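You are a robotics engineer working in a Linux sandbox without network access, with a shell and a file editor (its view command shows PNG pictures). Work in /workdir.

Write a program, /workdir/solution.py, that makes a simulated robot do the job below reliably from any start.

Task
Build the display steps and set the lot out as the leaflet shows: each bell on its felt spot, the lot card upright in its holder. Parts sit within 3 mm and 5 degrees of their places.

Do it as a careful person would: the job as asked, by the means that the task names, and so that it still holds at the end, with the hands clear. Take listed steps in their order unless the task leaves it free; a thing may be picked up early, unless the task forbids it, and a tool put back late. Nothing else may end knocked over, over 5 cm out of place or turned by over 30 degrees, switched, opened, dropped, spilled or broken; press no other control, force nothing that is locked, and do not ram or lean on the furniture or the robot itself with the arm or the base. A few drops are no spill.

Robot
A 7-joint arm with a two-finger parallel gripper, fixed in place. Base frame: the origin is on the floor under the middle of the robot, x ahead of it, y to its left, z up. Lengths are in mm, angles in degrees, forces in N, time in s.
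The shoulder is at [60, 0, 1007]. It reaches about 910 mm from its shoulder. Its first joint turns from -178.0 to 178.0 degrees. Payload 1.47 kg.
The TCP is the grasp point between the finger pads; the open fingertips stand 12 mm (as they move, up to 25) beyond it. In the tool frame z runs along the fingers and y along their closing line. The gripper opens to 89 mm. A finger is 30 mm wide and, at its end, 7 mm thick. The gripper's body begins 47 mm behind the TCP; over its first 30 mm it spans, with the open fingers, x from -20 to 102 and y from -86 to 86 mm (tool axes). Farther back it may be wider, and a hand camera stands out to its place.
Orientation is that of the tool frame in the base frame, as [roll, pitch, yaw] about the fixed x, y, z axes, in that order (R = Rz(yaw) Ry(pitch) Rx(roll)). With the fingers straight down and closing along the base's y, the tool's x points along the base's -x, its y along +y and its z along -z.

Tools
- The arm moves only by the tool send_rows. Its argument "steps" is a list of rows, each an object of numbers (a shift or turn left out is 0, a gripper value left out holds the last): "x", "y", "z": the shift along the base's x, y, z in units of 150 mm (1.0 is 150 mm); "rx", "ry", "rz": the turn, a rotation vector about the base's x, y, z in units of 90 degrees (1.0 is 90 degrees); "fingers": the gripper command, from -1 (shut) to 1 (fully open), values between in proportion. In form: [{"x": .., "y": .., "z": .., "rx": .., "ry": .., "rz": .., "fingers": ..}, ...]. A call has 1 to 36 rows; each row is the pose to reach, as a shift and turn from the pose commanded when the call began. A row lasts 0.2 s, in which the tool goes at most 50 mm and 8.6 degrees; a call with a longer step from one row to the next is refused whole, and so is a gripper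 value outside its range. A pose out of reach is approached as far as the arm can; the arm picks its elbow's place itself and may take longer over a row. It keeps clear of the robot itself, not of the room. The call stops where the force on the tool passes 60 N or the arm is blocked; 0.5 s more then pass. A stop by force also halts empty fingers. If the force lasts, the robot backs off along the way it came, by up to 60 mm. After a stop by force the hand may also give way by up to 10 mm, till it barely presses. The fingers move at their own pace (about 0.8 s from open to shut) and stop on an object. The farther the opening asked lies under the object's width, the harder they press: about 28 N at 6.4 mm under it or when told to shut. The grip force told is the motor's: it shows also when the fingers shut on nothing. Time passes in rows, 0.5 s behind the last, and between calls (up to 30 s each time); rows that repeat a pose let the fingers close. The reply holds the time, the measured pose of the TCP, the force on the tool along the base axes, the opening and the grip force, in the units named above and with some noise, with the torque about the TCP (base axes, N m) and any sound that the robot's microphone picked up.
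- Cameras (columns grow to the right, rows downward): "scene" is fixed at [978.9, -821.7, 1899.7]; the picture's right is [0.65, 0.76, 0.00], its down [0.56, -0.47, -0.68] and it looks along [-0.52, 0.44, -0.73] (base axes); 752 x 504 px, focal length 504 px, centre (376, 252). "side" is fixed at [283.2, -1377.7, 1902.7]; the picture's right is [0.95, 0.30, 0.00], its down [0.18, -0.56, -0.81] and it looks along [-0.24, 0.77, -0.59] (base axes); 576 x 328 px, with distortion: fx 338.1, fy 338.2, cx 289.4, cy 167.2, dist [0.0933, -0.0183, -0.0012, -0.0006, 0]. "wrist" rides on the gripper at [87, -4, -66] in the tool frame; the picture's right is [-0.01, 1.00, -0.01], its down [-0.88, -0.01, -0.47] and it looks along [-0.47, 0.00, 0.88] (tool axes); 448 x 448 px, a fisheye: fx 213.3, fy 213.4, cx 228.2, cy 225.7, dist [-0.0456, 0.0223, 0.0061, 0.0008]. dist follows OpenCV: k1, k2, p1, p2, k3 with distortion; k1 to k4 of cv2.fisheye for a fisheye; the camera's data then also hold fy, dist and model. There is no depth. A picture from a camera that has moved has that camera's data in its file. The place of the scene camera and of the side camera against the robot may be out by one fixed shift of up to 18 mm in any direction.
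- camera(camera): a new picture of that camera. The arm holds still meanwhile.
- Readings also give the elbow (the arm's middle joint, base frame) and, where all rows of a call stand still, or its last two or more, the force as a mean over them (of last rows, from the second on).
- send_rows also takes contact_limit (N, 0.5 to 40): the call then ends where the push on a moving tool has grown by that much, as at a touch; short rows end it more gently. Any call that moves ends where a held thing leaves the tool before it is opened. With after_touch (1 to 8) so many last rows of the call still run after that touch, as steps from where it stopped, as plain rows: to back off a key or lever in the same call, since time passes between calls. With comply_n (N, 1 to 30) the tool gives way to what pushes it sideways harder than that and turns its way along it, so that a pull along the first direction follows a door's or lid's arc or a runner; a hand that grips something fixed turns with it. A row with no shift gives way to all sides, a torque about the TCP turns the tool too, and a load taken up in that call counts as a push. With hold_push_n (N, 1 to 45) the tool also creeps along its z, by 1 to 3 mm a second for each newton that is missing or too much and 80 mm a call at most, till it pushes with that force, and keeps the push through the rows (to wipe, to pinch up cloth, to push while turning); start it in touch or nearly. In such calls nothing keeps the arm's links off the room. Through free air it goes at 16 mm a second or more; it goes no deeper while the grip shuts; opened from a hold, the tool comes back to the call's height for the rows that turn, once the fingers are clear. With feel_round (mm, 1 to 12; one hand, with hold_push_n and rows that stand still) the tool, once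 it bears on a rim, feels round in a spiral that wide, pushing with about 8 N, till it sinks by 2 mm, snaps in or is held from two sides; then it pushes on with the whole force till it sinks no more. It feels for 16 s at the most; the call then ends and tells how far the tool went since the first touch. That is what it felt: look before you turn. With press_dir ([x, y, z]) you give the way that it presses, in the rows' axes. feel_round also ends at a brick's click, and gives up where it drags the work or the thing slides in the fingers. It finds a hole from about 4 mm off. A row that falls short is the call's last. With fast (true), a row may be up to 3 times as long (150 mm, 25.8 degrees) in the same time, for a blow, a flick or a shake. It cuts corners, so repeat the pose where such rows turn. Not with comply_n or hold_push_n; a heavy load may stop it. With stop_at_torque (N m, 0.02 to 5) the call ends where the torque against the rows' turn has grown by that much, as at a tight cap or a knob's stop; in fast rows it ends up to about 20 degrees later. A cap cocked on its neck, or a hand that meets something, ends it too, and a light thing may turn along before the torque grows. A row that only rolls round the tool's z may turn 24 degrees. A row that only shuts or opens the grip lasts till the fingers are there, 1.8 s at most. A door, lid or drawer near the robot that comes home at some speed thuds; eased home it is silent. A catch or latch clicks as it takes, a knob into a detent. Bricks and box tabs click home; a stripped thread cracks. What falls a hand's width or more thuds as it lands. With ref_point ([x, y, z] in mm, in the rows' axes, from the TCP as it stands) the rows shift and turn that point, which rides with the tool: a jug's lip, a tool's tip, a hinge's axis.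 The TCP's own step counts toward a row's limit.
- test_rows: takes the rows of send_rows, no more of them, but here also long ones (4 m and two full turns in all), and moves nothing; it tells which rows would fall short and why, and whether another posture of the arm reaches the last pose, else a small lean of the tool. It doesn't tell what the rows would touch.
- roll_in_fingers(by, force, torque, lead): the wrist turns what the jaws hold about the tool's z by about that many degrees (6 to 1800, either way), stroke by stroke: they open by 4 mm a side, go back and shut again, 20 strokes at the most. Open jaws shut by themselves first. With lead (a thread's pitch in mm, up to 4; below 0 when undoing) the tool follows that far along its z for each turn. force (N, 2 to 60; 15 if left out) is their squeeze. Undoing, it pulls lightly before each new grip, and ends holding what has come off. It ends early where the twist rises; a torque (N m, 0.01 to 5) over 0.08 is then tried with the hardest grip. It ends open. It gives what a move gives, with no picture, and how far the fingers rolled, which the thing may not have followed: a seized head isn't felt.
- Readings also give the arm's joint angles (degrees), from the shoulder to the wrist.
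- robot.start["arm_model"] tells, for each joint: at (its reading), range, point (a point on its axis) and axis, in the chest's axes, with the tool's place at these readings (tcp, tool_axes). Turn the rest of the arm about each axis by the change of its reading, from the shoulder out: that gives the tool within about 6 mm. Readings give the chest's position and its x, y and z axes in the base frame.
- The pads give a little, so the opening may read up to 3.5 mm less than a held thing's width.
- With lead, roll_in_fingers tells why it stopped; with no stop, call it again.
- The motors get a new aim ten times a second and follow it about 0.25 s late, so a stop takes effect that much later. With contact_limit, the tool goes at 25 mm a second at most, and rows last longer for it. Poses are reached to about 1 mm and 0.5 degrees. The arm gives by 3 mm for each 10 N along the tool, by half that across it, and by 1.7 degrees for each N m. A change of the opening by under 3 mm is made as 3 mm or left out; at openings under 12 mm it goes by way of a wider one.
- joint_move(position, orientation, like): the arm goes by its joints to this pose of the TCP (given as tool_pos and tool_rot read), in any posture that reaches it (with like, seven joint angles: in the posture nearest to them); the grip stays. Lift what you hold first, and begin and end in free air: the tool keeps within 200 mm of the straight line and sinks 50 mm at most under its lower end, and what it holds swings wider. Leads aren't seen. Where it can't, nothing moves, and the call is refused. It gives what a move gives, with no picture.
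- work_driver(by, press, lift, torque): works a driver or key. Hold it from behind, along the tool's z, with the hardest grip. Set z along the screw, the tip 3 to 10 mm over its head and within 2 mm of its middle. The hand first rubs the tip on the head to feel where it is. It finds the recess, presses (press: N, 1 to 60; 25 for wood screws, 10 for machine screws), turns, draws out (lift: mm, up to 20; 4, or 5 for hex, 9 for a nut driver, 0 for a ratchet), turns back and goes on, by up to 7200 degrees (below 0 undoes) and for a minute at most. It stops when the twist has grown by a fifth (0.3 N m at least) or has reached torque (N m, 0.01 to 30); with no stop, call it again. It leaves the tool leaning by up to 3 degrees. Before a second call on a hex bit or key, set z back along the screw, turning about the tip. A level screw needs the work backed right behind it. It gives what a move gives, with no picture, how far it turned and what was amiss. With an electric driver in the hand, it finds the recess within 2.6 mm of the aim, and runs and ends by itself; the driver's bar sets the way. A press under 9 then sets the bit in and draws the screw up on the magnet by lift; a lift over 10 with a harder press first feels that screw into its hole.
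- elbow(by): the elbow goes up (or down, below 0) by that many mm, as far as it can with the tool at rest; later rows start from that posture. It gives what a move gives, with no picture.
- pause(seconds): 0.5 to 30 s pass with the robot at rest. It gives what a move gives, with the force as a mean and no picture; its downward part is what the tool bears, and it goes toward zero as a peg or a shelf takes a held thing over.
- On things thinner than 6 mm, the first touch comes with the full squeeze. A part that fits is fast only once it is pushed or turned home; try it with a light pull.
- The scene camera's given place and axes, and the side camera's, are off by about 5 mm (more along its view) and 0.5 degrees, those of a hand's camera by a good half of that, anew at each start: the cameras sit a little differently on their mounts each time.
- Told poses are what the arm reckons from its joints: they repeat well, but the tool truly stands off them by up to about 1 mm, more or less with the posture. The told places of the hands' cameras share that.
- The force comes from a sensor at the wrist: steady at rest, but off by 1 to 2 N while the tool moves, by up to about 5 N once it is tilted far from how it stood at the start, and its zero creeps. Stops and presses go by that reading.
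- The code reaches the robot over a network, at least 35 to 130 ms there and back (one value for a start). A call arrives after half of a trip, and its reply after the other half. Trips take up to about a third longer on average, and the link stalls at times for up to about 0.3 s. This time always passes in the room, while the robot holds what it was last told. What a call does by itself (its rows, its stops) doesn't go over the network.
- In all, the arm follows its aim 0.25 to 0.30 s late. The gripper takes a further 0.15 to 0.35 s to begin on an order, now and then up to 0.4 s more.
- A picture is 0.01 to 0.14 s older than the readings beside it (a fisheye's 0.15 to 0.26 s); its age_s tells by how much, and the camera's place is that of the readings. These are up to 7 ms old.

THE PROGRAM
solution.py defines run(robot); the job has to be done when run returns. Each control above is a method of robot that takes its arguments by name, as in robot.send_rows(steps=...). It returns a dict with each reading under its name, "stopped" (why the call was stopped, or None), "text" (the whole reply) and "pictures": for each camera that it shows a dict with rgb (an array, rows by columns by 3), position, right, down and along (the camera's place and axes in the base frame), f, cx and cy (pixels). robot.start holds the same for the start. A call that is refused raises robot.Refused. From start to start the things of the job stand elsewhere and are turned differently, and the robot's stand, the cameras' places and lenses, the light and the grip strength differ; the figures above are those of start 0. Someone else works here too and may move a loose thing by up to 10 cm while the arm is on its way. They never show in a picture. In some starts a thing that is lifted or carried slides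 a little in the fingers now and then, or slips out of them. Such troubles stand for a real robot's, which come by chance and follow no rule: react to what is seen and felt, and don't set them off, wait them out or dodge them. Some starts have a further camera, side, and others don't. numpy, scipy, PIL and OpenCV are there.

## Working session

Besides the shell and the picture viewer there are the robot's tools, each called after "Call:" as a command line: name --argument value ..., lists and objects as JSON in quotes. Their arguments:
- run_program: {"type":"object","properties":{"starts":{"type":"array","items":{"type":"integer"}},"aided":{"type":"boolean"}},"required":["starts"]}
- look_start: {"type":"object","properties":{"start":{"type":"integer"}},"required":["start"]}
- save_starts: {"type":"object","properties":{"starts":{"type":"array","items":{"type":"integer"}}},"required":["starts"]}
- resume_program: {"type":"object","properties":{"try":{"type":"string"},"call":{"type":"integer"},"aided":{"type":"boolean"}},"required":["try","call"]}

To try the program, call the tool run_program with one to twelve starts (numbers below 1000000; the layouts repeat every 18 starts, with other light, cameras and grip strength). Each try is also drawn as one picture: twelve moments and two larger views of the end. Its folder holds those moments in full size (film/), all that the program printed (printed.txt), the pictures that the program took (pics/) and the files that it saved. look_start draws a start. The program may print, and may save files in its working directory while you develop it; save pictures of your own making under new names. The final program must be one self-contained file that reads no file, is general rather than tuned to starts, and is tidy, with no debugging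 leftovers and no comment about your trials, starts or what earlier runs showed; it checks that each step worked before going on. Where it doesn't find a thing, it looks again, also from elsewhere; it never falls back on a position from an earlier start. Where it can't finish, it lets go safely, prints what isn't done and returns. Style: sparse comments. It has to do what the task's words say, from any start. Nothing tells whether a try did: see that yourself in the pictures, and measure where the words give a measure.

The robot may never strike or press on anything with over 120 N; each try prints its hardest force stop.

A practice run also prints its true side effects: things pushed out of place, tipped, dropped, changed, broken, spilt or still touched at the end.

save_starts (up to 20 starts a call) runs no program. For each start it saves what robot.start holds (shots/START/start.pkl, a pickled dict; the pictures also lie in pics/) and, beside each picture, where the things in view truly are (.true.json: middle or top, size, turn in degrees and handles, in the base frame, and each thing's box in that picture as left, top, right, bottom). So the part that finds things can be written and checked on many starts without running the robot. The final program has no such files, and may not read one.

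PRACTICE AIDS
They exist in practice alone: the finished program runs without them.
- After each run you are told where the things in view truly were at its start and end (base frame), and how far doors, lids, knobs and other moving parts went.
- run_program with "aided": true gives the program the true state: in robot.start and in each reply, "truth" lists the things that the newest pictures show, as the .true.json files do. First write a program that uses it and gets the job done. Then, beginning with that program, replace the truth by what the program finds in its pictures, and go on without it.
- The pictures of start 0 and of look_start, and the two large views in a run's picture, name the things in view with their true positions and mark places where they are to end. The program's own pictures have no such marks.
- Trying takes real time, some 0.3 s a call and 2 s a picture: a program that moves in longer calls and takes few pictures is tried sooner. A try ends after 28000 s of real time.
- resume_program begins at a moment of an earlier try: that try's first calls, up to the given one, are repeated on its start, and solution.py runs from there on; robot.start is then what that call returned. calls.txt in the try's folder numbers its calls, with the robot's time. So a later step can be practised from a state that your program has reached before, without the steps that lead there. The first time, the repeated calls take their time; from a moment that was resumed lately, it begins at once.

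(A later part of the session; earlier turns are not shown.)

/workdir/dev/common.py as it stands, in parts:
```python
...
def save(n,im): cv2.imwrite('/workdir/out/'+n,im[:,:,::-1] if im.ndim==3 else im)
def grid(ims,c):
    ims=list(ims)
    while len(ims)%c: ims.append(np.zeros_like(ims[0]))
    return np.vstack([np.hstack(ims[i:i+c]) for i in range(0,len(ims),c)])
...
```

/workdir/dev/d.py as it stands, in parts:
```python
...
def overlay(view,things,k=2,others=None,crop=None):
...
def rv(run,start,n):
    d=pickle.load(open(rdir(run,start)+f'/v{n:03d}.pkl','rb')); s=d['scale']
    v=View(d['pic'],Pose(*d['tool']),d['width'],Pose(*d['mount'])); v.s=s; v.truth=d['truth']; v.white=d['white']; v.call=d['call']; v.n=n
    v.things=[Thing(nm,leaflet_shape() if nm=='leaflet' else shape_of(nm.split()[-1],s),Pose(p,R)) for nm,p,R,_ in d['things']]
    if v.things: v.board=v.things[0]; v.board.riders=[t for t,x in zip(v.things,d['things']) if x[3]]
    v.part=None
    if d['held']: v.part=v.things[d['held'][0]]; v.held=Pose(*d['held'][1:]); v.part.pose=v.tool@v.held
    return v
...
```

```bash
cd /workdir && cat src/55_colours.py src/60_grasps.py src/70_eyes.py
```

```text
# ---------------------------------------------------------------- telling the bells apart

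TINTS = dict(  # log(red / green) and log(blue / green) against white paper
    brass=(0.16, -0.56), nickel=(-0.02, 0.02), copper=(0.45, -0.32),
    blue=(-0.23, 0.39), red=(0.71, -0.22), green=(-0.34, -0.5))
ROWS = (("knob", ("brass", "nickel", "copper")), ("enamel", ("blue", "red", "green")), ("tall", ("brass", "nickel", "copper")))
HANDLES = dict(enamel=TINTS["brass"], tall=(0.26, -0.23))


def tint(colours, white):
    red, green, blue = np.log(np.median(colours, 0) / white + 0.08)
    return np.array([red - green, blue - green])


def tint_error(seen, wanted, vivid=(0.7, 1.4)):
    wanted = np.array(wanted)
    return np.linalg.norm(seen - wanted * np.clip(seen @ wanted / (wanted @ wanted), *vivid))


def read_plan(view, leaflet):
    """The bells' names by row (front first) and column, the paper's colour and the worst misfit."""
    def colours(points):
        return sample(view.rgb, view.project(leaflet.pose(points)))

    white = np.median(colours([(x, y, 0) for x in (-44, -42, 42, 44) for y in range(-30, 31, 5)]), 0)
    ring = np.array([heading(a) * r for a in range(0, 360, 20) for r in (2.8, 3.6)])
    plan, misfit = [], 0
    for y, (kind, finishes) in zip(DOWELS, ROWS):
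        seen = [tint(colours(ring + (X * k * FELT[0] + Y * (y + CHEEK_Y)) * PLAN), white) for k in (-1, 0, 1)]
        cost = np.array([[tint_error(spot, TINTS[finish], (0.4, 0.9)) for finish in finishes] for spot in seen])
        spots, picks = linear_sum_assignment(cost)
        plan.append([f"{finishes[k]} {kind}" for k in picks])
        misfit = max(misfit, cost[spots, picks].max())
    return plan, white, misfit


def bell_colours(bell, heights, views, others):
    """Per view, the colours on the near side of a bell at some heights."""
    colours = []
    for view in views:
        side = azimuth(bell.pose.inv(view.pose.p))
        points = bell.pose([heading(side + a) * np.interp(z, bell.shape.heights, bell.shape.radii) + Z * z
                            for z in heights for a in range(-70, 71, 10)])
        keep = view.shows(points) & ~covered(view.pose.p, points, [t for t in others if t is not bell])
        if keep.mean() > 0.5:
            colours.append(sample(view.smooth, view.project(points[keep])))
    return colours


def bell_likeness(bell, views, others, white):
    """How well a fitted bell answers to each name of its kind: by outline, colours and the gleam of nickel."""
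    shape, scores = bell.shape, {}
    body, dome, handle = (bell_colours(bell, heights, views, others) for heights in (
        (10, 14, 18, 21), shape.shoulder + np.arange(-4, 5), shape.heights[-1] - np.array([3, 6, 9])))
    if min(len(body), len(dome), len(handle)) < min(2, len(views)):
        return scores
    gleam = np.log(np.median([c.mean(1).max() for c in dome]) / np.median(np.vstack(body)))
    for finish in dict(ROWS)[shape.kind]:
        errors = [tint_error(tint(np.vstack(seen), white), wanted) / (0.2 + 0.9 * np.linalg.norm(wanted))
                  for seen, wanted in ((body, TINTS[finish]), (handle, HANDLES.get(shape.kind, TINTS[finish])))]
        scores[f"{finish} {shape.kind}"] = (bell.support - errors[0] ** 2 - 0.4 * errors[1] ** 2
                                            + (finish == "nickel") * (min(gleam, 0.4) - 0.3))
    return scores


def find_bells(names, scale, area, base, others, white):
    """The best candidate for each name; its support allows for the colours."""
    places = []
    for kind in sorted({name.split()[1] for name in names}):
        shape = Bell(kind, scale)
        spots = np.array([heading(a) * r + Z * shape.shoulder for r in (3, 7, 15, 19) for a in range(0, 360, 20)])
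        bright = np.where(np.hypot(spots[:, :1], spots[:, 1:2]) < 10, 1, -1)
        gleams = area.peaks(*area.match(base, spots, lambda yaw: bright, shade_field, [0]), base, 8, 20)
        for pose in area.candidates(shape, base, [0], 16) + gleams:
            bell = Thing(kind, shape, pose)
            bell.support = fit(bell, area.views, UPRIGHT, others, (6, 4, 3, 2, 2))
            place = next((p for p in places if np.linalg.norm(p[0] - bell.pose.p) < 25), None)
            if place is None:
                place = (bell.pose.p, {})
                places.append(place)
            for name, score in bell_likeness(bell, area.views, others, white).items():
                if name not in place[1] or score > place[1][name].support:
                    place[1][name] = Thing(name, bell.shape, bell.pose, score)
    scores = np.array([[found[name].support if name in found else -9 for _, found in places] for name in names])
    rows, columns = linear_sum_assignment(np.maximum(scores, 0), maximize=True)
    return [places[c][1][names[r]] for r, c in zip(rows, columns) if scores[r, c] > 0]


# ---------------------------------------------------------------- grasps

HOLDS = dict(  # y and z of the fingertips, side of the camera, width between the pads
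    cheek=((38, 80, -90, 12), (38, 80, 90, 12), (56, 82, 0, 56), (56, 82, 180, 56)),
    brace=((0, 28, 0, 6),), tread=((0, -5, 0, 52),), card=((0, 34, 0, 2),),
    knob=((0, 28.5, 0, 13.5),), enamel=((0, 38, 0, 11.5),), tall=((0, 52, 0, 13.5),))
LEANS = (0, 10, -10, 15, -15, 20, -20, 25, -25, 30, 35, 40)
SLACK = dict(tread=7, card=14)  # of the open fingers
JOINTS = dict(  # how deep a part goes in, and its play along and across the pads
    cheek=(TENON, 0.7, 0.5), brace=(BRACE[2], 1.1, 0.6), tread=(11, 1.3, 1.1), card=(10, 1.6, 0.8))
SLIDE = dict(  # how freely a held part is refitted: along the pads (mm) and about the closing line (degrees)
    cheek=(0.3, 2), brace=(1, 0.15), tread=(1, 2), card=(0.2, 0.3))


def turns_of(kind):
    """The turns about its upright axis that leave a part looking the same."""
    return range(0, 360, 15) if kind in BELLS else (0,) if kind == "cheek" else (0, 180)


class Grasp:
    """The tool's pose in a part's frame."""

    def __init__(self, kind, hold, lean, scale):
        y, z, side, width = hold
        self.width = width * scale
        self.opening = self.width + SLACK.get(kind, 16)
        self.pad = Z * (fingertip(self.width) - 12)
        R = downward(side, lean)
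        self.pose = Pose((0, y * scale, z * scale + 12) - R @ self.pad, R)

    def frame(self, tool):
        """An upright frame between the pads, y along the closing line."""
        return Pose(tool(self.pad), turn(Z * (azimuth(tool.R[:, 1]) - 90)))


def clearance(tool, opening, things):
    """The least distance between the hand and the things."""
    half, tip = opening / 2, fingertip(opening)
    hand = [((-15, half, -47), (15, half + reach, tip - end)) for reach, end in ((7, 0), (19, 20), (40, 42))]
    hand = np.array(hand + [((-38, 0, -200), (40, 60, -47)), ((0, 0, -110), (115, 30, -47))])
    points = tool.inv(np.vstack([thing.points for thing in things]))[:, None]
    points[..., 1] = np.abs(points[..., 1])
    return np.linalg.norm(points - np.clip(points, hand[:, 0], hand[:, 1]), axis=2).min()


# ---------------------------------------------------------------- the table

class Scene:
    """What the hand camera has found out about the table."""

    def __init__(self, robot, arm):
        self.robot, self.arm, self.kin = robot, arm, arm.kin
        self.mount = Pose()
        self.camera = arm.pose.inv(robot.start["pictures"]["wrist"]["position"])
        self.board = self.scale = self.plan = self.white = None
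        self.things, self.last_seen, self.trays = [], {}, {}

    def loose(self, name=None):
        return [t for t in self.things if t.kind in HOLDS and t not in self.board.riders and name in (None, t.name)]

    def forget(self, thing):
        self.things.remove(thing)
        self.last_seen[thing.name] = thing.pose.p

    def levels(self, kind):
        """The heights that a part may stand on, the usual one first."""
        usual = (-2, -10) if kind == "tread" else (-10,)
        return self.board.pose.p[2] + np.array([*usual, -BOARD["thick"], 0]) * self.scale

    # -------- moving and looking

    def travel(self, goal, *then, load=None):
        """Goes to a pose, or to a place above it, over the top of all that is near the way."""
        arm, kin = self.arm, self.kin
        ends = [(kin.bearing(p), np.linalg.norm((p - kin.shoulder)[:2])) for p in (arm.aim.p, goal.p)]
        way = np.array([kin.shoulder + heading(bearing) * radius for bearing, radius in np.linspace(*ends, 12)])
        hang = arm.pose.p[2] - load.points[:, 2].min() if load else 0
        height = -np.inf
        for points in (t.points for t in self.things if t is not load and t.kind != "leaflet"):
            if np.linalg.norm((points[:, None] - way)[..., :2], axis=2).min() < 150:
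                height = max(height, points[:, 2].max() + 35 + max(hang, 30))
        if arm.aim.p[2] < height - 5:
            arm.move(kin.within_reach(arm.aim + Z * (height - arm.aim.p[2])))
        arm.swing(kin.within_reach(goal + Z * max(0, height - goal.p[2])), goal, *then)

    def look(self):
        self.arm.rest()
        picture = self.robot.camera(camera="wrist")["pictures"]["wrist"]
        return View(picture, self.arm.pose, self.arm.width, self.mount)

    def look_from(self, eye, side, lean):
        R = downward(side, lean)
        goal = self.kin.within_reach(Pose(eye - R @ self.camera, R))
        while self.things and clearance(goal, OPEN, self.things) < 30:
            goal = self.kin.within_reach(goal + Z * 15)
        self.travel(goal)
        self.arm.move(goal)
        return self.look()

    def overview(self, bearings=(0, 30, 60)):
        return [self.look_from(self.kin.shoulder + heading(b) * 500 + Z * 190, b, 25) for b in bearings]

    def look_around(self, centre, height, radius=70, phase=0):
        bearing = self.kin.bearing(centre)
        middle = np.r_[centre[:2], self.board.pose.p[2] + height] - heading(bearing) * 25
        return [self.look_from(middle + heading(bearing + phase + a) * radius, bearing, 22) for a in (-110, 0, 110)]

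    # -------- the first look

    def survey(self):
        self.arm.grip(OPEN)
        for bearings in ((0, 30, 60), (50, 25, -10), (0, -30, -60), (60, 90, 120)):
            views = self.overview(bearings)
            if self.measure_board(views):
                break
        else:
            raise Trouble("the board was not found")
        self.things = [self.board]
        self.read_leaflet(views)
        area = Map(views, self.board.pose.p, 600, 2.5)
        for kind in ("cheek", "tread", "tall"):
            self.spot(kind, area)
        for tray, kinds in (("bells", BELLS), ("treads", ["tread"])):
            places = [t.pose.p for t in self.things if t.kind in kinds]
            if places:
                self.trays[tray] = np.median(places, 0)
        if "bells" in self.trays:
            views = self.look_around(self.trays["bells"], 260)
            self.things = [t for t in self.things if t.kind not in BELLS]
            self.spot("tall", Map(views, self.trays["bells"], 240, 1.5))

    def measure_board(self, views):
        """Finds the board, and calibrates the camera and the kit's scale on it."""
        self.mount.p, self.mount.R = np.zeros(3), np.eye(3)
        self.board, self.scale = find_board(views)
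        if self.board.support < 0.5:
            return False
        centre = self.board.pose.p
        bearing = self.kin.bearing(centre)
        close = [self.look_from(centre + heading(bearing + side) * out + Z * height, bearing + side, lean)
                 for side, lean, out, height in ((-120, 0, 80, 200), (-80, 35, -30, 200), (0, -15, 110, 170),
                                                 (0, 20, 0, 200), (80, 35, -30, 200), (120, 0, 80, 200))]
        self.scale = calibrate(self.board, self.scale, views + close, (8, 6, 4, 3, 2, 2, 2))
        return min(support(self.board, [view]) for view in close) > 0.55

    def read_leaflet(self, views):
        centre = self.board.pose.p
        for back, height in ((170, 230), (140, 200), (200, 260)):
            leaflet = find_leaflet(views, centre, centre[2] - BOARD["thick"] * self.scale)
            front = azimuth(leaflet.pose.R[:, 2])
            self.things = [self.board, leaflet]
            views = views + [self.look_from(leaflet.pose.p + heading(front) * back + Z * height, front + 180, 35)]
            fit(leaflet, views, LEVEL, (), (4, 3, 2))
            plan = Thing("plan", leaflet_shape(plan_only=True), leaflet.pose)
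            if fit(plan, views[-1:], (2, 2, 2, 0, 0, 0), (), (3, 2, 2)) > 0.7:
                self.plan, self.white, misfit = read_plan(views[-1], plan)
                if misfit < 0.35:
                    return
        raise Trouble("the leaflet could not be read")

    # -------- keeping track

    def in_sight(self, thing, views):
        """Whether at least two of the views show most of a thing's upper part."""
        points, others = thing.points, [t for t in self.things if t is not thing]
        points = points[points[:, 2] >= points[:, 2].mean()]
        return sum((v.shows(points) & ~covered(v.pose.p, points, others)).mean() > 0.55 for v in views) >= 2

    def has_room(self, thing):
        middle = thing.points.mean(0)
        return np.linalg.norm((middle - self.kin.shoulder)[:2]) < 880 and all(
            np.linalg.norm(t.points.mean(0) - middle) > 25 and np.linalg.norm(t.points - middle, axis=1).min() > 10
            for t in self.things)

    def spot(self, kind, area):
        """Adds the parts of a kind (for a bell, all bells) that are missing and show in an area."""
        levels = self.levels(kind)
        if kind in BELLS:
            names = [name for row in self.plan for name in row if all(t.name != name for t in self.things)]
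            found = find_bells(names, self.scale, area, levels[0], self.things, self.white)
        else:
            yaws = np.arange(0, 360 / len(turns_of(kind)), dict(brace=1.5, tread=2).get(kind, 3))
            found = find(kind, shape_of(kind, self.scale), area, levels[0], yaws, 25 if kind == "card" else 8, self.things)
        for thing in found:
            missing = sum(t.name == thing.name for t in self.things) < dict(cheek=2, tread=3).get(kind, 1)
            if missing and self.has_room(thing) and self.in_sight(thing, area.views):
                settle(thing, levels, area.views, self.things)
                if thing.support > (0.4 if kind in BELLS else 0.56):
                    self.things.append(thing)

    def search(self, name):
        """Looks for a part where it or its tray was last seen, then all over the table."""
        kind = name.split()[-1]
        tray = self.trays.get("bells" if kind in (*BELLS, "cheek") else "treads", self.board.pose.p)
        centre = self.last_seen.get(name, tray)
        self.arm.grip(OPEN)
        for centre, height, phase in ((centre, 260, 0), (None, 0, 0), (tray, 290, 60), (centre, 220, 180)):
            if centre is None:
                area = Map(self.overview(), self.board.pose.p, 600, 2.5)
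            else:
                area = Map(self.look_around(centre, height, phase=phase), centre, 260, 1.5)
                for thing in self.loose():
                    if self.in_sight(thing, area.views) and support(thing, area.views, self.things) < 0.2:
                        self.forget(thing)
            self.spot(kind, area)
            if self.loose(name):
                return
        raise Missing(f"the {name} was not found")

    def confirm(self, thing, views):
        """Refits a thing near its known place. False if the newest view does not show it there."""
        before = thing.pose
        fit(thing, views, (30, 30, 0.1, 0, 0, 20), self.things, (8, 6, 4, 3, 2, 2))
        thing.support = support(thing, views[-1:], self.things)
        if thing.support > (0.28 if thing.name.startswith("nickel") else 0.48):
            return True
        thing.move_to(before)
        return False

    def follow_board(self, view):
        """Refits the board with all that is on it; finds it anew if it has been moved."""
        if self.confirm(self.board, [view]):
            return
        before, tried = self.board.pose, []
        area = Map([view], before.p, 280, 2)
        for pose in area.candidates(self.board.shape, before.p[2], before.yaw + np.arange(-60, 61, 2), 8):
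            self.board.move_to(pose)
            if self.confirm(self.board, [view]):
                tried.append((self.board.support, self.board.pose))
        self.board.move_to(max(tried, key=lambda pair: pair[0])[1] if tried else before)
        if not tried:
            raise Trouble("the board is not where it was")
```

```bash
cd /workdir && cat src/80_job.py src/90_run.py; cat dev/debug.py dev/d.py
```

```text
# ---------------------------------------------------------------- the job

class Step:
    def __init__(self, name, seat):
        self.name, self.seat = name, seat
        self.part = None  # set once it is done


class Job:
    def __init__(self, robot):
        self.arm = Arm(robot)
        self.kin = self.arm.kin
        self.scene = Scene(robot, self.arm)
        self.steps = []
        self.part = self.grasp = self.origin = None  # what the hand holds, how, and where it came from
        self.taken = self.held = None  # its pose in the tool frame, at first and now

    def list_steps(self):
        """Each part with its pose on the board, in the leaflet's order."""
        rows = [(y + CHEEK_Y, z - TENON) for y, z in zip(DOWELS, STEPS)]
        steps = [("cheek", (x, CHEEK_Y, -TENON)) for x in (-SPAN, SPAN)]
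        steps += [("brace", (0, CHEEK_Y + np.mean(NOTCH[:2]), rows[2][1] - BRACE[2]))]
        steps += [("tread", (0, y, z)) for y, z in rows]
        for (y, z), names in list(zip(rows, self.scene.plan))[::-1]:
            steps += [(name, (k * FELT[0], y, z + TREAD[2] + FELT[2])) for k, name in zip((-1, 0, 1), names)]
        steps += [("card", (0, BOARD["holder_y"], 0))]
        return [Step(name, Pose(np.array(place) * self.scene.scale)) for name, place in steps]

    # -------- choosing a grasp

    def above(self, tool, rise):
        return self.kin.within_reach(tool + Z * rise)

    def best_turn(self, part, pose, grasp):
        """A pose of the part, turned to where the hand has room and reach, or None."""
        others = [t for t in self.scene.things if t is not part]
        options = []
        for angle in turns_of(part.kind):
            turned = pose @ Pose(R=turn(Z * angle))
            tool = turned @ grasp.pose
            room = clearance(tool, grasp.opening, others)
            twist = abs(wrap(azimuth(tool.R[:, 0]) - self.kin.bearing(tool.p)))
            if room > 2 or part.kind == "tread":
                options.append((min(room, 20) - twist / 40, turned, tool))
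        for _, turned, tool in sorted(options, key=lambda option: -option[0]):
            raised = tool + (Z * 100 - heading(self.kin.bearing(tool.p)) * 24)
            if self.kin.posture(raised, tool + Z * 40, tool) is not None:
                return turned
        return None

    def choose_grasp(self, part, seat):
        for lean, hold in itertools.product(LEANS, HOLDS[part.kind]):
            grasp = Grasp(part.kind, hold, lean, self.scene.scale)
            turned = self.best_turn(part, part.pose, grasp)
            if turned and self.best_turn(part, self.scene.board.pose @ seat, grasp):
                part.pose = turned
                return grasp
        raise Trouble(f"there is no way to grip the {part.name}")

    # -------- picking up

    def pick(self, step):
        scene = self.scene
        if not scene.loose(step.name):
            scene.search(step.name)
        on_board = [t for t in scene.loose(step.name) if np.abs(scene.board.pose.inv(t.pose.p)[:2]).max() < 110]
        part = min(on_board or scene.loose(step.name), key=lambda t: np.linalg.norm(t.pose.p - self.kin.shoulder))
        try:
            self.take(part, self.choose_grasp(part, step.seat))
        except Trouble:
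            scene.forget(part)
            raise
        tool = self.arm.aim
        self.arm.move(tool + Z * 40, step=10)
        self.arm.move(self.above(tool, 100), step=20)

    def take(self, part, grasp):
        scene, arm = self.scene, self.arm
        scene.travel(self.above(part.pose @ grasp.pose, 110), part.pose @ grasp.pose)
        arm.grip(grasp.opening)
        views = []
        for rise in (110, 45):
            arm.move(self.above(part.pose @ grasp.pose, rise), step=20)
            views.append(scene.look())
            if not scene.confirm(part, views):
                raise Trouble(f"the {part.name} is not where it was")
        tool = part.pose @ grasp.pose + -arm.lag
        arm.move(tool + Z * 40)
        if part.kind == "tread":  # the gaps beside a tread only take fingers that are nearly shut
            reached = arm.move(tool + Z * 8, step=5, contact_limit=6)
            if reached:
                arm.grip(grasp.width + 1)
                if not arm.move(tool, step=2, contact_limit=6):
                    arm.move(Pose(arm.pose.p + Z, tool.R))
        else:
            reached = arm.move(tool, step=5, contact_limit=6)
        if not reached:
            raise Trouble(f"the fingers met something above the {part.name}")
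        arm.grip(0)
        view = scene.look()
        if abs(arm.width - grasp.width) > min(3, 0.6 * grasp.width):
            arm.grip(grasp.opening)
            raise Trouble(f"the fingers missed the {part.name}")
        fit(part, [view], (0.5, 1, 0, 0, 0, 0.5), scene.things, (6, 4, 3, 2, 2), grasp.frame(view.tool))
        self.part, self.grasp, self.origin = part, grasp, part.pose
        self.taken = self.held = view.tool.inv @ part.pose

    # -------- setting down

    def holding(self):
        return self.part is not None and self.arm.width > 0.5 * self.grasp.width

    def sight(self):
        """Measures the held part, which may have slid, and the board in one picture."""
        part, view = self.part, self.scene.look()
        if not self.holding():
            raise Trouble(f"the {part.name} slipped out")
        frame, tried = self.grasp.frame(view.tool), []
        along, about = SLIDE.get(part.kind, (0.05, 0.5))
        starts = [frame @ Pose(-Z * drop, turn(Y * tilt)) @ frame.inv @ view.tool @ self.taken
                  for drop, tilt in [(0, 0), *itertools.product((3, 7), (0, -3, 3))]]
        for k, part.pose in enumerate(starts + [view.tool @ self.held]):
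            score = fit(part, [view], (along, 0.5, 2, 0.03, about, 0.3), self.scene.things, (6, 4, 3, 2, 2), frame)
            tried.append((score + 0.04 * (k == 0), part.pose))
        part.support, part.pose = max(tried, key=lambda pair: pair[0])
        self.held = view.tool.inv @ part.pose
        self.scene.follow_board(view)
        return view

    def goal(self, seat):
        return self.scene.board.pose @ seat @ self.held.inv

    def place(self, step):
        scene, arm, part = self.scene, self.arm, self.part
        turned = self.best_turn(part, scene.board.pose @ step.seat, self.grasp)
        if turned is None:
            raise Trouble(f"the place of the {part.name} is out of reach")
        seat = scene.board.pose.inv @ turned
        depth = 0 if part.kind in BELLS else JOINTS[part.kind][0] * scene.scale
        part.pose = arm.pose @ self.held
        scene.travel(self.above(self.goal(seat), depth + 60), self.goal(seat), load=part)
        self.sight()
        arm.move(self.above(self.goal(seat), arm.aim.p[2] - self.goal(seat).p[2]))
        arm.move(self.goal(seat) + Z * (depth + 12), step=15)
        before = scene.board.pose
        self.sight()
        if np.linalg.norm(scene.board.pose.p - before.p) > 8:
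            raise Trouble("the board has been moved")
        if part.kind in BELLS:
            self.set_down(seat)
        else:
            self.insert(seat, depth)
        arm.grip(self.grasp.opening)
        self.part = None
        arm.move(self.above(arm.aim, 25), self.above(arm.aim, 70), step=12)
        step.part = part
        part.pose = scene.board.pose @ step.seat
        scene.board.riders.append(part)
        views = [scene.look()]
        scene.confirm(scene.board, views)
        if not self.sits_well(step, views):
            self.inspect([step])

    def set_down(self, seat):
        """Lowers a bell till it stands, and shifts it till it is in the middle of its felt."""
        scene, arm, part = self.scene, self.arm, self.part
        lag = arm.lag
        for _ in range(3):
            aim = self.goal(seat) + -lag
            arm.move(aim + Z * 7, step=5)
            if arm.move(aim + Z * -10, step=2, contact_limit=4):
                raise Trouble(f"the {part.name} did not come to stand")
            view = self.sight()
            target = scene.board.pose(seat.p)
            if abs(target[2] - part.pose.p[2]) > 7:
                raise Trouble(f"something is in the way of the {part.name}")
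            ray = part.pose.p - view.pose.p
            part.pose = part.pose + ray * (target[2] - part.pose.p[2]) / ray[2]
            self.held = view.tool.inv @ part.pose
            if np.linalg.norm(part.pose.p - target) < 1.1:
                return
            arm.move(arm.aim + Z * 5, step=5)

    def insert(self, seat, depth):
        """Lowers a part into its joints; where it lands on their rim, lifts it and tries a little aside."""
        arm, part = self.arm, self.part
        lag, (_, along, across) = arm.lag, JOINTS[part.kind]
        pattern = sorted(itertools.product(range(-4, 5), range(-2, 3)), key=lambda p: p[0] ** 2 + 3 * p[1] ** 2)
        for count, (i, j) in enumerate(pattern[:25], 1):
            goal = self.goal(seat)
            aim = goal + (self.grasp.frame(goal).R @ (i * along, j * across, 0) - lag)
            arm.move(aim + Z * (depth + 6), step=8)
            arm.move(aim + Z * -6, step=2.5, contact_limit=6)
            if arm.pose.p[2] - goal.p[2] < 0.35 * min(depth, 20):
                self.sight()
                if part.pose.p[2] - self.scene.board.pose(seat.p)[2] < 0.6 * min(depth, 20):
                    return
            arm.move(aim + Z * (depth + 8), step=8)
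            if count % 3 == 1:
                self.sight()
        raise Trouble(f"the {part.name} did not go in")

    # -------- checking

    def sits_well(self, step, views):
        part, target = step.part, self.scene.board.pose @ step.seat
        seen = self.scene.confirm(part, views)
        error = target.inv @ part.pose
        return seen and np.linalg.norm(error.p[:2]) < 2 and (part.kind in BELLS or abs(error.yaw) < 3)

    def inspect(self, steps):
        """Looks at the stand from three sides and reopens the steps whose part is not in its place."""
        scene = self.scene
        self.arm.grip(OPEN)
        views = scene.look_around(scene.board.pose(np.mean([step.seat.p for step in steps], 0)), 300, radius=100)
        scene.confirm(scene.board, views)
        for step in steps:
            part = step.part
            part.pose = scene.board.pose @ step.seat
            views.sort(key=lambda view: len(visible_edges(view, part, scene.things)[0]))
            if not self.sits_well(step, views):
                step.part = None
                scene.board.riders.remove(part)

    def recover(self):
        """Gets the hand clear after a mishap, and notes a part that has slipped out."""
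        self.arm.rest()
        if self.part and not self.holding():
            self.part.pose = self.arm.pose @ self.held
            self.scene.forget(self.part)
            self.arm.grip(self.grasp.opening)
            self.part = None
        if self.scene.things and clearance(self.arm.aim, OPEN, [t for t in self.scene.things if t is not self.part]) < 120:
            self.arm.move(self.above(self.arm.aim, 35), self.above(self.arm.aim, 70), step=12)

    def put_back(self):
        arm, tool = self.arm, self.origin @ self.held.inv
        self.part.pose = arm.pose @ self.held
        self.scene.travel(self.above(tool, 100), tool, load=self.part)
        arm.move(self.above(tool, 100))
        arm.move(tool + Z * 40, tool + Z * -5, step=4, contact_limit=6)
        arm.grip(self.grasp.opening)
        self.part.pose, self.part = self.origin, None
        arm.move(self.above(arm.aim, 35), self.above(arm.aim, 100), step=12)

    def carry_out(self, step):
        for _ in range(6):
            try:
                if self.part is None:
                    self.pick(step)
                self.place(step)
            except Missing:
                raise
            except Trouble as trouble:
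                print("Trying again:", trouble)
                self.recover()
            if step.part:
                return
        raise Trouble(f"the {step.name} could not be set in its place")

    def run(self):
        self.scene.survey()
        self.steps = self.list_steps()
        for _ in range(3):
            for step in self.steps:
                if step.part is None:
                    self.carry_out(step)
            self.inspect([step for step in self.steps if step.name not in ("cheek", "brace")])
            if all(step.part for step in self.steps):
                return
        raise Trouble("the last look found parts out of place")

    def withdraw(self):
        self.recover()
        if self.part:
            self.put_back()


def run(robot):
    job = Job(robot)
    try:
        job.run()
        print("The steps are built and the lot is set out.")
    except Trouble as trouble:
        left = [step.name for step in job.steps if step.part is None]
        print(f"Stopped because {trouble}. Not done: {', '.join(left) or 'all of it'}.")
    try:
        job.withdraw()
    except Trouble as trouble:
        print(f"The hand could not be taken clear: {trouble}.")


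# ---- dev only
import pickle, sys, time, traceback
np.set_printoptions(precision=2, suppress=True, linewidth=200)
_LOG = []; _STATE = {}
def log(*a):
    t = _STATE['arm'].reply.get('time_s', 0) if 'arm' in _STATE else 0
    with open('log.txt', 'a') as f:
        print('%6.1f c%d' % (t, _STATE.get('calls', 0)), *[('%.2f' % x if isinstance(x, float) else x) for x in a], file=f)
_look = Scene.look
def look(self):
    v = _look(self); n = _STATE['n'] = _STATE.get('n', -1) + 1; v.n = n; job = _STATE.get('job')
    pickle.dump(dict(pic=_STATE['pic'], tool=(v.tool.p, v.tool.R), width=v.width, mount=(self.mount.p, self.mount.R), scale=getattr(self, 'scale', 1),
        things=[(t.name, t.pose.p, t.pose.R, t in self.board.riders) for t in self.things], truth=_STATE.get('truth'), white=getattr(self, 'white', None),
        held=job and job.part and (self.things.index(job.part), job.held.p, job.held.R), call=_STATE.get('calls')), open('v%03d.pkl' % n, 'wb'))
    return v
Scene.look = look
_confirm = Scene.confirm
def confirm(self, thing, views, *a, **k):
    b = thing.pose; r = _confirm(self, thing, views, *a, **k)
    log('  confirm v%d' % views[-1].n, thing.name, r, thing.support, thing.pose.p - b.p, wrap(thing.pose.yaw - b.yaw)); return r
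Scene.confirm = confirm
_spot = Scene.spot
def spot(self, kind, area, *a, **k):
    n = len(self.things); r = _spot(self, kind, area, *a, **k)
    log('spot v%d' % area.views[-1].n, kind, *['%s %.2f %s' % (t.name, t.support, t.pose.p.round()) for t in self.things[n:]]); return r
Scene.spot = spot
_sight = Job.sight
def sight(self, *a, **k):
    p = self.part
    try: return _sight(self, *a, **k)
    finally:
        f = self.grasp.frame(self.arm.pose); c = f.inv @ self.arm.pose @ self.held @ self.taken.inv @ self.arm.pose.inv @ f
        log('  held v%d' % _STATE['n'], p.name, p.support, c.p.round(1), turn_of(c.R).round(1), 'w', self.arm.width, 'lag', self.arm.lag[:2], 'SLID' * bool(c.p[2] < -2.2 or abs(turn_of(c.R)[1]) > 1.8))
Job.sight = sight
_take = Job.take
def take(self, part, grasp):
    _take(self, part, grasp)
    log('pick', part.name, 'w', self.arm.width - grasp.width, 'lean %.0f side %.0f' % (180 - grasp.pose.tilt, azimuth(grasp.pose.R[:, 0])), (self.taken @ grasp.pose).p.round(1))
Job.take = take
_move = Arm.move
def move(self, *goals, **k):
    r = _move(self, *goals, **k); job = _STATE['job']
    if 'contact_limit' in k and (job.part or not r): log('touch', job.part and job.part.name, (self.pose.p - goals[-1].p).round(1), 'free' * r)
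    return r
Arm.move = move
_sits = Job.sits_well
def sits(self, step, views):
    r = _sits(self, step, views); e = (self.scene.board.pose @ step.seat).inv @ step.part.pose
    log('sits%d' % len(views), step.name, r, step.part.support, e.p.round(1)); return r
Job.sits_well = sits
_print = print
def print(*a, **k):
    _print(*a, **k)
    if not k: log('PRINT', *a)
_init = Job.__init__
def init(self, robot):
    _init(self, robot); _STATE['job'] = self; _STATE['arm'] = self.arm
Job.__init__ = init
class _Spy:
    def __init__(self, robot): self._r = robot
    def __getattr__(self, n):
        f = getattr(self._r, n)
        if n in ('start', 'Refused'): return f
        def g(**k):
            _STATE['calls'] = _STATE.get('calls', 0) + 1
            r = f(**k)
            if n == 'camera': _STATE['pic'] = r['pictures'].get('wrist'); _STATE['truth'] = r.get('truth')
            with open('replies.txt', 'a') as o: print(_STATE['calls'], n, {a: b for a, b in k.items() if a not in ('steps', 'like', 'position', 'orientation')}, ' | '.join(l for l in r['text'].splitlines() if not l.startswith(('chest', 'elbow'))), file=o)
            if r['stopped'] and 'contact_limit' not in k: log('STOPPED', r['stopped'])
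            for l in r['text'].splitlines():
                if 'sound' in l or 'heard' in l or 'out of reach' in l: log('TEXT', l[:150])
            return r
        return g
_run = run
def run(robot):
    t0 = time.process_time(); _STATE.clear()
    try: _run(_Spy(robot))
    except Exception: log(traceback.format_exc()); print(traceback.format_exc()[-400:])
    log('cpu', time.process_time() - t0)
import glob as _g, time
from common import *
_src=''.join(open(f).read() for f in sorted(_g.glob('/workdir/src/[1-8]*.py')))
open('/tmp/core.py','w').write(_src)
exec(compile(_src,'/tmp/core.py','exec'))
IDS=[0,1,2,3,4,5,6,7,8,10,11,13]
def toolpose(r): return Pose(r['tool_pos'],Rotation.from_euler('xyz',r['tool_rot'],degrees=True).as_matrix())
def data(i,run=7):
    d=pickle.load(open(f'/workdir/runs/{run:03d}_start{i}/data.pkl','rb')); m=Pose(); V={}
    for v in d['views']: V.setdefault(v['tag'],[]).append(View(v['pic'],toolpose(v['reply']),v['reply']['grip_width'],m))
    return d['truth'],V,m
def tpose(t,dz=0): return Pose([*t['centre'][:2],(t['foot_top_z'][0]+t['centre'][2]-t['size'][2]/2)/2+dz],turn(Z*t['yaw']))
def tscale(T): return sum(max(t['size'][:2]) for t in T if t['name'] in('display board','slotted brace'))/424
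def overlay(view,things,k=2,others=None,crop=None):
    im=cv2.resize((255*(view.rgb/255)**.75).astype(np.uint8),None,fx=k,fy=k,interpolation=cv2.INTER_CUBIC)
    for t in things:
        p,tg=visible_edges(view,t,things if others is None else others)
        o,s,_=measure_edges(view,p,tg,3)
        for q,g in zip(view.project(p),s*np.exp(-(o/1.2)**2)):
            cv2.circle(im,tuple(np.round(((q+.5)*k-.5)*8).astype(int)),6,(0,255,255) if g>.4 else (255,0,255),-1,cv2.LINE_AA,3)
    if crop:
        c=view.project(things[0].pose(things[0].shape.boxes.reshape(-1,3).mean(0)))*k; w,h=crop
        x=int(np.clip(c[0]-w/2,0,im.shape[1]-w));y=int(np.clip(c[1]-h/2,0,im.shape[0]-h)); im=im[y:y+h,x:x+w]
    return im
def calib(i):
    T,V,m=data(i); f=f'/workdir/out/cal{i}.pkl'
    b,s,mp,mR=pickle.load(open(f,'rb')); m.p,m.R=mp,mR
    return T,V,Thing('board',board_shape(s),Pose(*b)),s
def rdir(run,start): return f'/workdir/runs/{run:03d}_start{start}'
def rv(run,start,n):
    d=pickle.load(open(rdir(run,start)+f'/v{n:03d}.pkl','rb')); s=d['scale']
    v=View(d['pic'],Pose(*d['tool']),d['width'],Pose(*d['mount'])); v.s=s; v.truth=d['truth']; v.white=d['white']; v.call=d['call']; v.n=n
    v.things=[Thing(nm,leaflet_shape() if nm=='leaflet' else shape_of(nm.split()[-1],s),Pose(p,R)) for nm,p,R,_ in d['things']]
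    if v.things: v.board=v.things[0]; v.board.riders=[t for t,x in zip(v.things,d['things']) if x[3]]
    v.part=None
    if d['held']: v.part=v.things[d['held'][0]]; v.held=Pose(*d['held'][1:]); v.part.pose=v.tool@v.held
    return v
def show(v,things=None,k=2,box=None):
    im=overlay(v,[t for t in v.things if t not in v.board.riders] if things is None else things,k,v.things)
    if box: im=im[int(box[1]*k):int(box[3]*k),int(box[0]*k):int(box[2]*k)].copy()
    cv2.putText(im,'v%d'%v.n,(4,16),0,.6,(255,255,0),2); return im
HALF=dict(cheek=59.5,brace=24.6,tread=4.3,knob=22,enamel=31.5,tall=42,board=-3,card=26)
def nviews(run,start): return len(_g.glob(rdir(run,start)+'/v*.pkl'))
def true_of(v,t):
    c=t.pose(Z*HALF[t.kind]*v.s)
    m=[x for x in v.truth or [] if all(w in x['name'] for w in t.name.split())]
    return (min(m,key=lambda x:np.linalg.norm(x['centre']-c)),c) if m else (None,c)
```

```bash
cd /workdir && sed -n 215,330p runs/010_start10/log.txt; cat dev/common.py dev/sub.py dev/rep.py
```

```text
 739.2 c558   confirm v124 board True 0.78 [-0.07 -0.04  0.04] -0.02
 739.2 c558   held v124 copper knob 0.87 [-0.   0.1  0.4] [0.  0.5 0. ] w 13.20 lag [0. 0.] 
 744.3 c562   confirm v125 board True 0.79 [-0.36 -0.21 -0.02] -0.06
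 744.3 c562   confirm v125 copper knob True 0.87 [0.06 0.57 0.  ] 0.00
 744.3 c562 sits1 copper knob True 0.87 [-0.2 -0.6  0. ]
 759.2 c574 spot v128 card card 0.76 [456. 320. 751.]
 765.8 c578   confirm v129 card True 0.77 [ 1.11 -0.12 -0.  ] -0.08
 768.5 c581   confirm v130 card True 0.80 [ 0.01 -0.1  -0.01] -0.40
 774.6 c586 pick card w 0.05 lean 0 side 0 [ 0.9  0.2 -0.3]
 782.2 c592   confirm v132 board True 0.78 [-0.01 -0.04  0.05] 0.09
 782.2 c592   held v132 card 0.87 [-0.   0.2 -0.3] [-0. -0. -0.] w 2.00 lag [-0.56  1.34] 
 789.1 c596   confirm v133 board True 0.76 [ 0.31 -0.06  0.07] -0.05
 789.1 c596   held v133 card 0.89 [-0.   0.3 -0.5] [-0.  -0.  -0.1] w 2.00 lag [ 0.13 -0.2 ] 
 793.2 c598 touch card [ 0.4 -0.3  5.3] 
 794.3 c600   confirm v134 board True 0.76 [ 0.05 -0.16 -0.01] 0.09
 794.3 c600   held v134 card 0.92 [ 0.   0.2 -0.1] [-0.  0. -0.] w 2.00 lag [0.2 0. ] 
 799.5 c604   confirm v135 board True 0.71 [-0.01  0.35  0.06] -0.05
 799.5 c604   confirm v135 card True 0.66 [ 0.81 -0.87 -0.  ] 2.08
 799.5 c604 sits1 card True 0.66 [-0.6  1.  -0. ]
 818.1 c620   confirm v138 board True 0.78 [-0.26 -0.17 -0.03] 0.04
 818.1 c620   confirm v138 tread True 0.83 [ 0.06  0.44 -0.01] 0.16
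 818.1 c620 sits3 tread True 0.83 [-0.1 -0.4 -0. ]
 818.1 c620   confirm v137 tread True 0.85 [-0.35  0.23 -0.02] 0.05
 818.1 c620 sits3 tread True 0.85 [ 0.3 -0.3 -0. ]
 818.1 c620   confirm v138 tread True 0.86 [ 0.38 -0.44 -0.04] -0.08
 818.1 c620 sits3 tread True 0.86 [-0.3  0.5 -0. ]
 818.1 c620   confirm v137 nickel tall True 0.59 [-0.23 -0.58  0.02] 0.03
 818.1 c620 sits3 nickel tall True 0.59 [0.3 0.5 0. ]
 818.1 c620   confirm v138 copper tall True 0.86 [0.12 0.48 0.04] 0.02
 818.1 c620 sits3 copper tall True 0.86 [-0.2 -0.5  0. ]
 818.1 c620   confirm v138 brass tall True 0.79 [-0.82  0.13  0.03] 0.00
 818.1 c620 sits3 brass tall True 0.79 [ 0.8 -0.3  0. ]
 818.1 c620   confirm v137 blue enamel True 0.78 [ 0.47  0.62 -0.01] 0.01
 818.1 c620 sits3 blue enamel True 0.78 [-0.6 -0.5 -0. ]
 818.1 c620   confirm v138 red enamel True 0.79 [-0.14 -0.05 -0.03] 0.01
 818.1 c620 sits3 red enamel True 0.79 [ 0.1  0.  -0. ]
 818.1 c620   confirm v138 green enamel True 0.76 [-0.01  0.69 -0.02] 0.00
 818.1 c620 sits3 green enamel True 0.76 [-0.1 -0.7 -0. ]
 818.1 c620   confirm v137 brass knob True 0.77 [ 0.1  -0.27 -0.01] 0.00
 818.1 c620 sits3 brass knob True 0.77 [-0.   0.3 -0. ]
 818.1 c620   confirm v138 nickel knob True 0.66 [ 0.55 -0.21 -0.  ] 0.00
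 818.1 c620 sits3 nickel knob True 0.66 [-0.5  0.3 -0. ]
 818.1 c620   confirm v138 copper knob True 0.78 [ 0.02  0.85 -0.02] 0.00
 818.1 c620 sits3 copper knob True 0.78 [-0.2 -0.8 -0. ]
 818.1 c620   confirm v138 card True 0.79 [-0.44 -2.86 -0.  ] -3.00
 818.1 c620 sits3 card False 0.79 [ 1.   2.7 -0. ]
 829.0 c626   confirm v139 card True 0.76 [ 1.69 -2.55  0.  ] -0.91
 831.7 c629   confirm v140 card True 0.58 [0.08 0.03 0.  ] 0.80
 837.3 c634 pick card w 0.55 lean 25 side 0 [-0.1  5.   0.7]
 843.8 c640   confirm v142 board True 0.79 [ 0.08 -0.29  0.04] 0.13
 843.8 c640   held v142 card 0.55 [-0.   0.1 -3.1] [ 0.  0. -0.] w 2.00 lag [0.75 0.54] SLID
 849.7 c644   confirm v143 board True 0.71 [-0.03 -0.13 -0.1 ] -0.05
 849.7 c644   held v143 card 0.71 [ 0.  -0.  -2.9] [ 0.  0. -0.] w 2.00 lag [0.12 0.04] SLID
 853.0 c646 touch card [ 0.1  0.5 13.5] 
 855.2 c649   confirm v144 board True 0.72 [ 0.18 -0.11  0.02] 0.03
 855.2 c649   held v144 card 0.72 [-0.  -0.9 -7.8] [ 0.  -3.   0.2] w 2.00 lag [-0.07 -0.65] SLID
 858.8 c651 touch card [-0.3 -0.5 10.2] 
 862.8 c654 touch card [ 0.2  0.1 10. ] 
 866.7 c657 touch card [ 0.3 -0.1  9.9] 
 868.9 c660   confirm v145 board True 0.72 [-0.07 -0.06  0.  ] 0.01
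 868.9 c660   held v145 card 0.70 [ 0.1 -0.7 -2.2] [-0.   3.   0.1] w 2.00 lag [-0.46  0.24] SLID
 872.2 c662 touch card [ 0.3  0.2 15. ] 
 875.8 c665 touch card [-0.4 -0.1 15.1] 
 879.4 c668 touch card [ 0.5  0.2 15.2] 
 881.6 c671   confirm v146 board True 0.72 [-0.11  0.34  0.01] 0.01
 881.6 c671   held v146 card 0.66 [ 0.  -0.3 -6.3] [-0.  3.  0.] w 2.00 lag [-0.43 -0.09] SLID
 885.2 c673 touch card [-0.7 -0.4 10.9] 
 889.7 c676 touch card [-0.7 -0.1 10.9] 
 893.7 c679 touch card [ 0.2  0.2 10.7] 
 895.9 c682   confirm v147 board True 0.72 [ 0.31 -0.23  0.02] -0.04
 895.9 c682   held v147 card 0.77 [-0.  -1.4 -7.8] [ 0.  -3.   0.3] w 2.00 lag [-0.09 -0.13] SLID
 899.7 c684 touch card [-0.1  0.2  9.9] 
 903.7 c687 touch card [ 1.4 -0.2  9.7] 
 907.8 c690 touch card [-1.4  0.4  9.6] 
 910.1 c693   confirm v148 board True 0.73 [-0.18  0.15 -0.  ] 0.04
 910.1 c693   held v148 card 0.70 [-0.9 -3.  -7.3] [ 0.  -3.   0.6] w 2.00 lag [ 0.19 -0.97] SLID
 913.8 c695 touch card [ 0.8 -1.   9.9] 
 917.9 c698 touch card [-1.   0.9  9.5] 
 922.2 c701 touch card [ 0.1 -0.5  9.6] 
 924.3 c704   confirm v149 board True 0.73 [-0.01 -0.2  -0.09] -0.01
 924.3 c704   held v149 card 0.51 [-0.8 -2.6 -7.2] [ 0.  -3.   0.5] w 2.00 lag [-0.09 -0.02] SLID
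 928.3 c706 touch card [-0.1  0.3  9.6] 
 932.7 c709 touch card [ 1.1 -0.3  9.3] 
 933.8 c711   confirm v150 board True 0.72 [-0.08 -0.1   0.02] 0.03
 933.8 c711   held v150 card 0.64 [-0.7 -2.4 -6.2] [ 0.  -3.   0.4] w 2.00 lag [0.2 0. ] SLID
 939.0 c715   confirm v151 board True 0.70 [0.18 0.07 0.08] -0.06
 939.0 c715   confirm v151 card True 0.73 [ 5.49  3.02 -0.  ] -0.32
 939.0 c715 sits1 card False 0.73 [-6.  -1.9 -0. ]
 957.8 c731   confirm v154 board True 0.76 [-0.1  -0.07 -0.03] -0.05
 957.8 c731   confirm v154 card False 0.40 [0. 0. 0.] 0.00
 957.8 c731 sits3 card False 0.40 [0. 0. 0.]
 966.1 c737   confirm v155 card True 0.67 [ 5.83  2.53 -0.  ] 1.14
 969.0 c740   confirm v156 card False 0.46 [0. 0. 0.] 0.00
 969.0 c740 PRINT Trying again: the card is not where it was
 989.9 c758 spot v159 card
1003.9 c768 spot v162 card card 0.57 [522. 441. 751.]
1012.2 c772   confirm v163 card False 0.47 [0. 0. 0.] 0.00
1012.2 c772 PRINT Trying again: the card is not where it was
1024.3 c783 spot v166 card
1039.3 c793 spot v169 card card 0.56 [ 606. -162.  751.]
1049.3 c798   confirm v170 card False 0.23 [0. 0. 0.] 0.00
1049.3 c798 PRINT Trying again: the card is not where it was
1070.3 c815 spot v173 card
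1083.8 c825 spot v176 card card 0.56 [522. 443. 751.]
1092.1 c829   confirm v177 card True 0.48 [-4.96 11.03  0.  ] 0.37
1094.8 c832   confirm v178 card True 0.50 [-0.89  2.43  0.  ] 0.09
1103.3 c838 PRINT Trying again: the fingers missed the card
1117.9 c850 spot v182 card
1132.5 c860 spot v185 card
1144.3 c869 spot v188 card
1158.0 c878 spot v191 card
1158.0 c878 PRINT Stopped because the card was not found. Not done: card.
1162.5 c879 cpu 116.90
import numpy as np, cv2, json, pickle, glob, os
def load_start(i): return pickle.load(open(f'/workdir/shots/{i}/start.pkl','rb'))
def truth(i):
    out=[]
    for c in ('scene','side','wrist'):
        p=f'/workdir/shots/{i}/pics/000_{c}.true.json'
        if os.path.exists(p):
            for t in json.load(open(p))['things']:
                if not any(o['name']==t['name'] and o['centre']==t['centre'] for o in out): out.append(t)
    return out
def loadpic(p):
    d=json.load(open(p.replace('.png','.json')))
    for k in ('position','right','down','along','dist'):
        if k in d: d[k]=np.array(d[k],float)
    d['rgb']=cv2.imread(p)[:,:,::-1].copy()
    return d
def project(pic,P):
    P=np.asarray(P,float); d=P-pic['position']
    x,y,z=d@pic['right'],d@pic['down'],d@pic['along']
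    m=pic.get('model')
    if m=='fisheye':
        r=np.hypot(x,y)+1e-9; th=np.arctan2(r,z); k=pic['dist']; t2=th*th
        td=th*(1+t2*(k[0]+t2*(k[1]+t2*(k[2]+t2*k[3])))); a,b=x/r*td,y/r*td
    else:
        a,b=x/z,y/z
        if m=='radial':
            k=pic['dist']; r2=a*a+b*b; g=1+r2*(k[0]+r2*(k[1]+r2*k[4]))
            a,b=a*g+2*k[2]*a*b+k[3]*(r2+2*a*a), b*g+k[2]*(r2+2*b*b)+2*k[3]*a*b
    return np.stack([pic['cx']+pic['f']*a,pic['cy']+pic.get('fy',pic['f'])*b],-1)
def rect(pic,o,u,v,w,h,s=1.0):
    a,b=np.meshgrid((np.arange(int(w*s))+.5)/s-w/2,(np.arange(int(h*s))+.5)/s-h/2)
    P=np.array(o,float)+a[...,None]*np.array(u,float)+b[...,None]*np.array(v,float)
    q=project(pic,P).astype(np.float32)
    return cv2.remap(pic['rgb'],q[...,0],q[...,1],cv2.INTER_CUBIC)
def save(n,im): cv2.imwrite('/workdir/out/'+n,im[:,:,::-1] if im.ndim==3 else im)
def grid(ims,c):
    ims=list(ims)
    while len(ims)%c: ims.append(np.zeros_like(ims[0]))
    return np.vstack([np.hstack(ims[i:i+c]) for i in range(0,len(ims),c)])
def ray(pic,uv):
    uv=np.asarray(uv,float)
    a=(uv[...,0]-pic['cx'])/pic['f']; b=(uv[...,1]-pic['cy'])/pic.get('fy',pic['f'])
    if pic.get('model')=='fisheye':
        td=np.hypot(a,b)+1e-12; th=td.copy(); k=pic['dist']
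        for _ in range(12):
            t2=th*th; th=td/(1+t2*(k[0]+t2*(k[1]+t2*(k[2]+t2*k[3]))))
        x,y,z=a/td*np.sin(th),b/td*np.sin(th),np.cos(th)
    else: x,y,z=a,b,np.ones_like(a)
    d=x[...,None]*pic['right']+y[...,None]*pic['down']+z[...,None]*pic['along']
    return d/np.linalg.norm(d,axis=-1,keepdims=True)
def onz(pic,uv,z):
    d=ray(pic,uv); return pic['position']+d*((z-pic['position'][2])/d[...,2])[...,None]
def tri(obs):
    A=np.zeros((3,3));b=np.zeros(3)
    for pic,uv in obs:
        d=ray(pic,uv);M=np.eye(3)-np.outer(d,d);A+=M;b+=M@pic['position']
    return np.linalg.solve(A,b)
np.set_printoptions(precision=2,suppress=True,linewidth=160)
def gridded(pic,o,u,v,x0,x1,y0,y1,s=5,step=10,gain=1.4):
    u=np.array(u,float);v=np.array(v,float)
    im=rect(pic,np.array(o,float)+u*(x0+x1)/2+v*(y0+y1)/2,u,-v,x1-x0,y1-y0,s)
    im=np.clip(255*(im/255.)**(1/gain),0,255).astype(np.uint8); g=im.copy()
    for x in range(-(-x0//step)*step,x1+1,step):
        X=int((x-x0)*s); cv2.line(g,(X,0),(X,g.shape[0]),(0,255,255),1)
    for y in range(-(-y0//step)*step,y1+1,step):
        Y=int((y1-y)*s); cv2.line(g,(0,Y),(g.shape[1],Y),(0,255,255),1)
    im=cv2.addWeighted(im,.8,g,.2,0)
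    for x in range(-(-x0//step)*step,x1+1,step): cv2.putText(im,str(x),(int((x-x0)*s)-8,10),0,.33,(255,255,0),1)
    for y in range(-(-y0//step)*step,y1+1,step): cv2.putText(im,str(y),(0,int((y1-y)*s)+3),0,.33,(255,255,0),1)
    return im
def axes(yaw,s=1):
    c,n=np.cos(np.radians(yaw)),np.sin(np.radians(yaw)); return s*np.array([c,n,0]),s*np.array([-n,c,0]),s*np.array([0,0,1.])
def stack(ims,ax=0):
    m=max(i.shape[1-ax] for i in ims)
    return np.concatenate([np.pad(i,((0,0),(0,m-i.shape[1]),(0,0)) if ax==0 else ((0,m-i.shape[0]),(0,0),(0,0))) for i in ims],ax)
def runpics(r,cam='wrist'):
    return [loadpic(f) for f in sorted(glob.glob(f'/workdir/runs/{r:03d}_*/pics/*{cam}.png'),key=lambda f:int(os.path.basename(f).split('_')[0]))]
def sub(p,*pairs):
    p='/workdir/'+p; s=open(p).read()
    for a,b in pairs:
        assert a in s,(p,a)
        s=s.replace(a,b)
    open(p,'w').write(s)
def between(p,a,b,new):
    p='/workdir/'+p; s=open(p).read(); i=s.index(a); j=s.index(b,i) if b else len(s)
    open(p,'w').write(s[:i]+new+s[j:])
import sys,glob,re,collections,numpy as np
run=int(sys.argv[1])
for d in sorted(glob.glob(f'/workdir/runs/{run:03d}_start*'),key=lambda d:int(d.split('start')[1])):
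    L=open(d+'/log.txt').read().splitlines(); hops=[]; notes=[]; worst=(0,''); low=(9,''); slid=[]
    for l in L:
        w=l.split()
        if len(w)<3: continue
        vec=[np.array(x.split(),float) for x in re.findall(r'\[([-\d. e]+)\]',l)]
        if w[2]=='pick': hops.append([l.split('pick ')[1].split(' w ')[0].split()[-1][:2],0])
        if w[2]=='touch' and w[3]!='None' and hops: hops[-1][1]+=1
        if w[2]=='touch' and w[3]=='None': notes.append(f'{w[1]} bump{vec[0][2]}')
        if 'SLID' in l and hops and len(hops[-1])==2: hops[-1].append('s')
        if w[2]=='sits3': worst=max(worst,(round(float(np.hypot(*vec[0][:2])),1),' '.join(w[3:5])))
        if w[2]=='confirm' and 'True' in w and 'nickel' not in l: low=min(low,(float(w[w.index('True')+1]),' '.join(w[3:w.index('True')])))
        if w[2] in('PRINT','TEXT','STOPPED','Traceback') and 'are built' not in l: notes.append(' '.join(w[1:2]+w[3:])[:110].replace('Trying again: ',''))
        if w[2].startswith('sits') and 'False' in w: notes.append(' '.join(w[1:]))
    print(d.split('start')[1],'OK' if any('are built' in l for l in L) else 'FAIL',' '.join(''.join(map(str,h)) for h in hops if h[1:]!=[1]),'| worst',*worst,'| low',*low,*['\n     '+n for n in notes[:int(sys.argv[2]) if len(sys.argv)>2 else 8]])
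```

```bash
cd /workdir/dev && cat > t17.py <<'E'
from d import *
ims=[]
for n in (133,134,135,136,137,138):
    v=rv(10,10,n); c=[t for t in v.things if t.kind=='card']
    ims.append(overlay(v,c,3,v.things,(520,420)))
save('a.png',grid(ims,3))
E
python3 t17.py && echo ok
```

```text
ok
```

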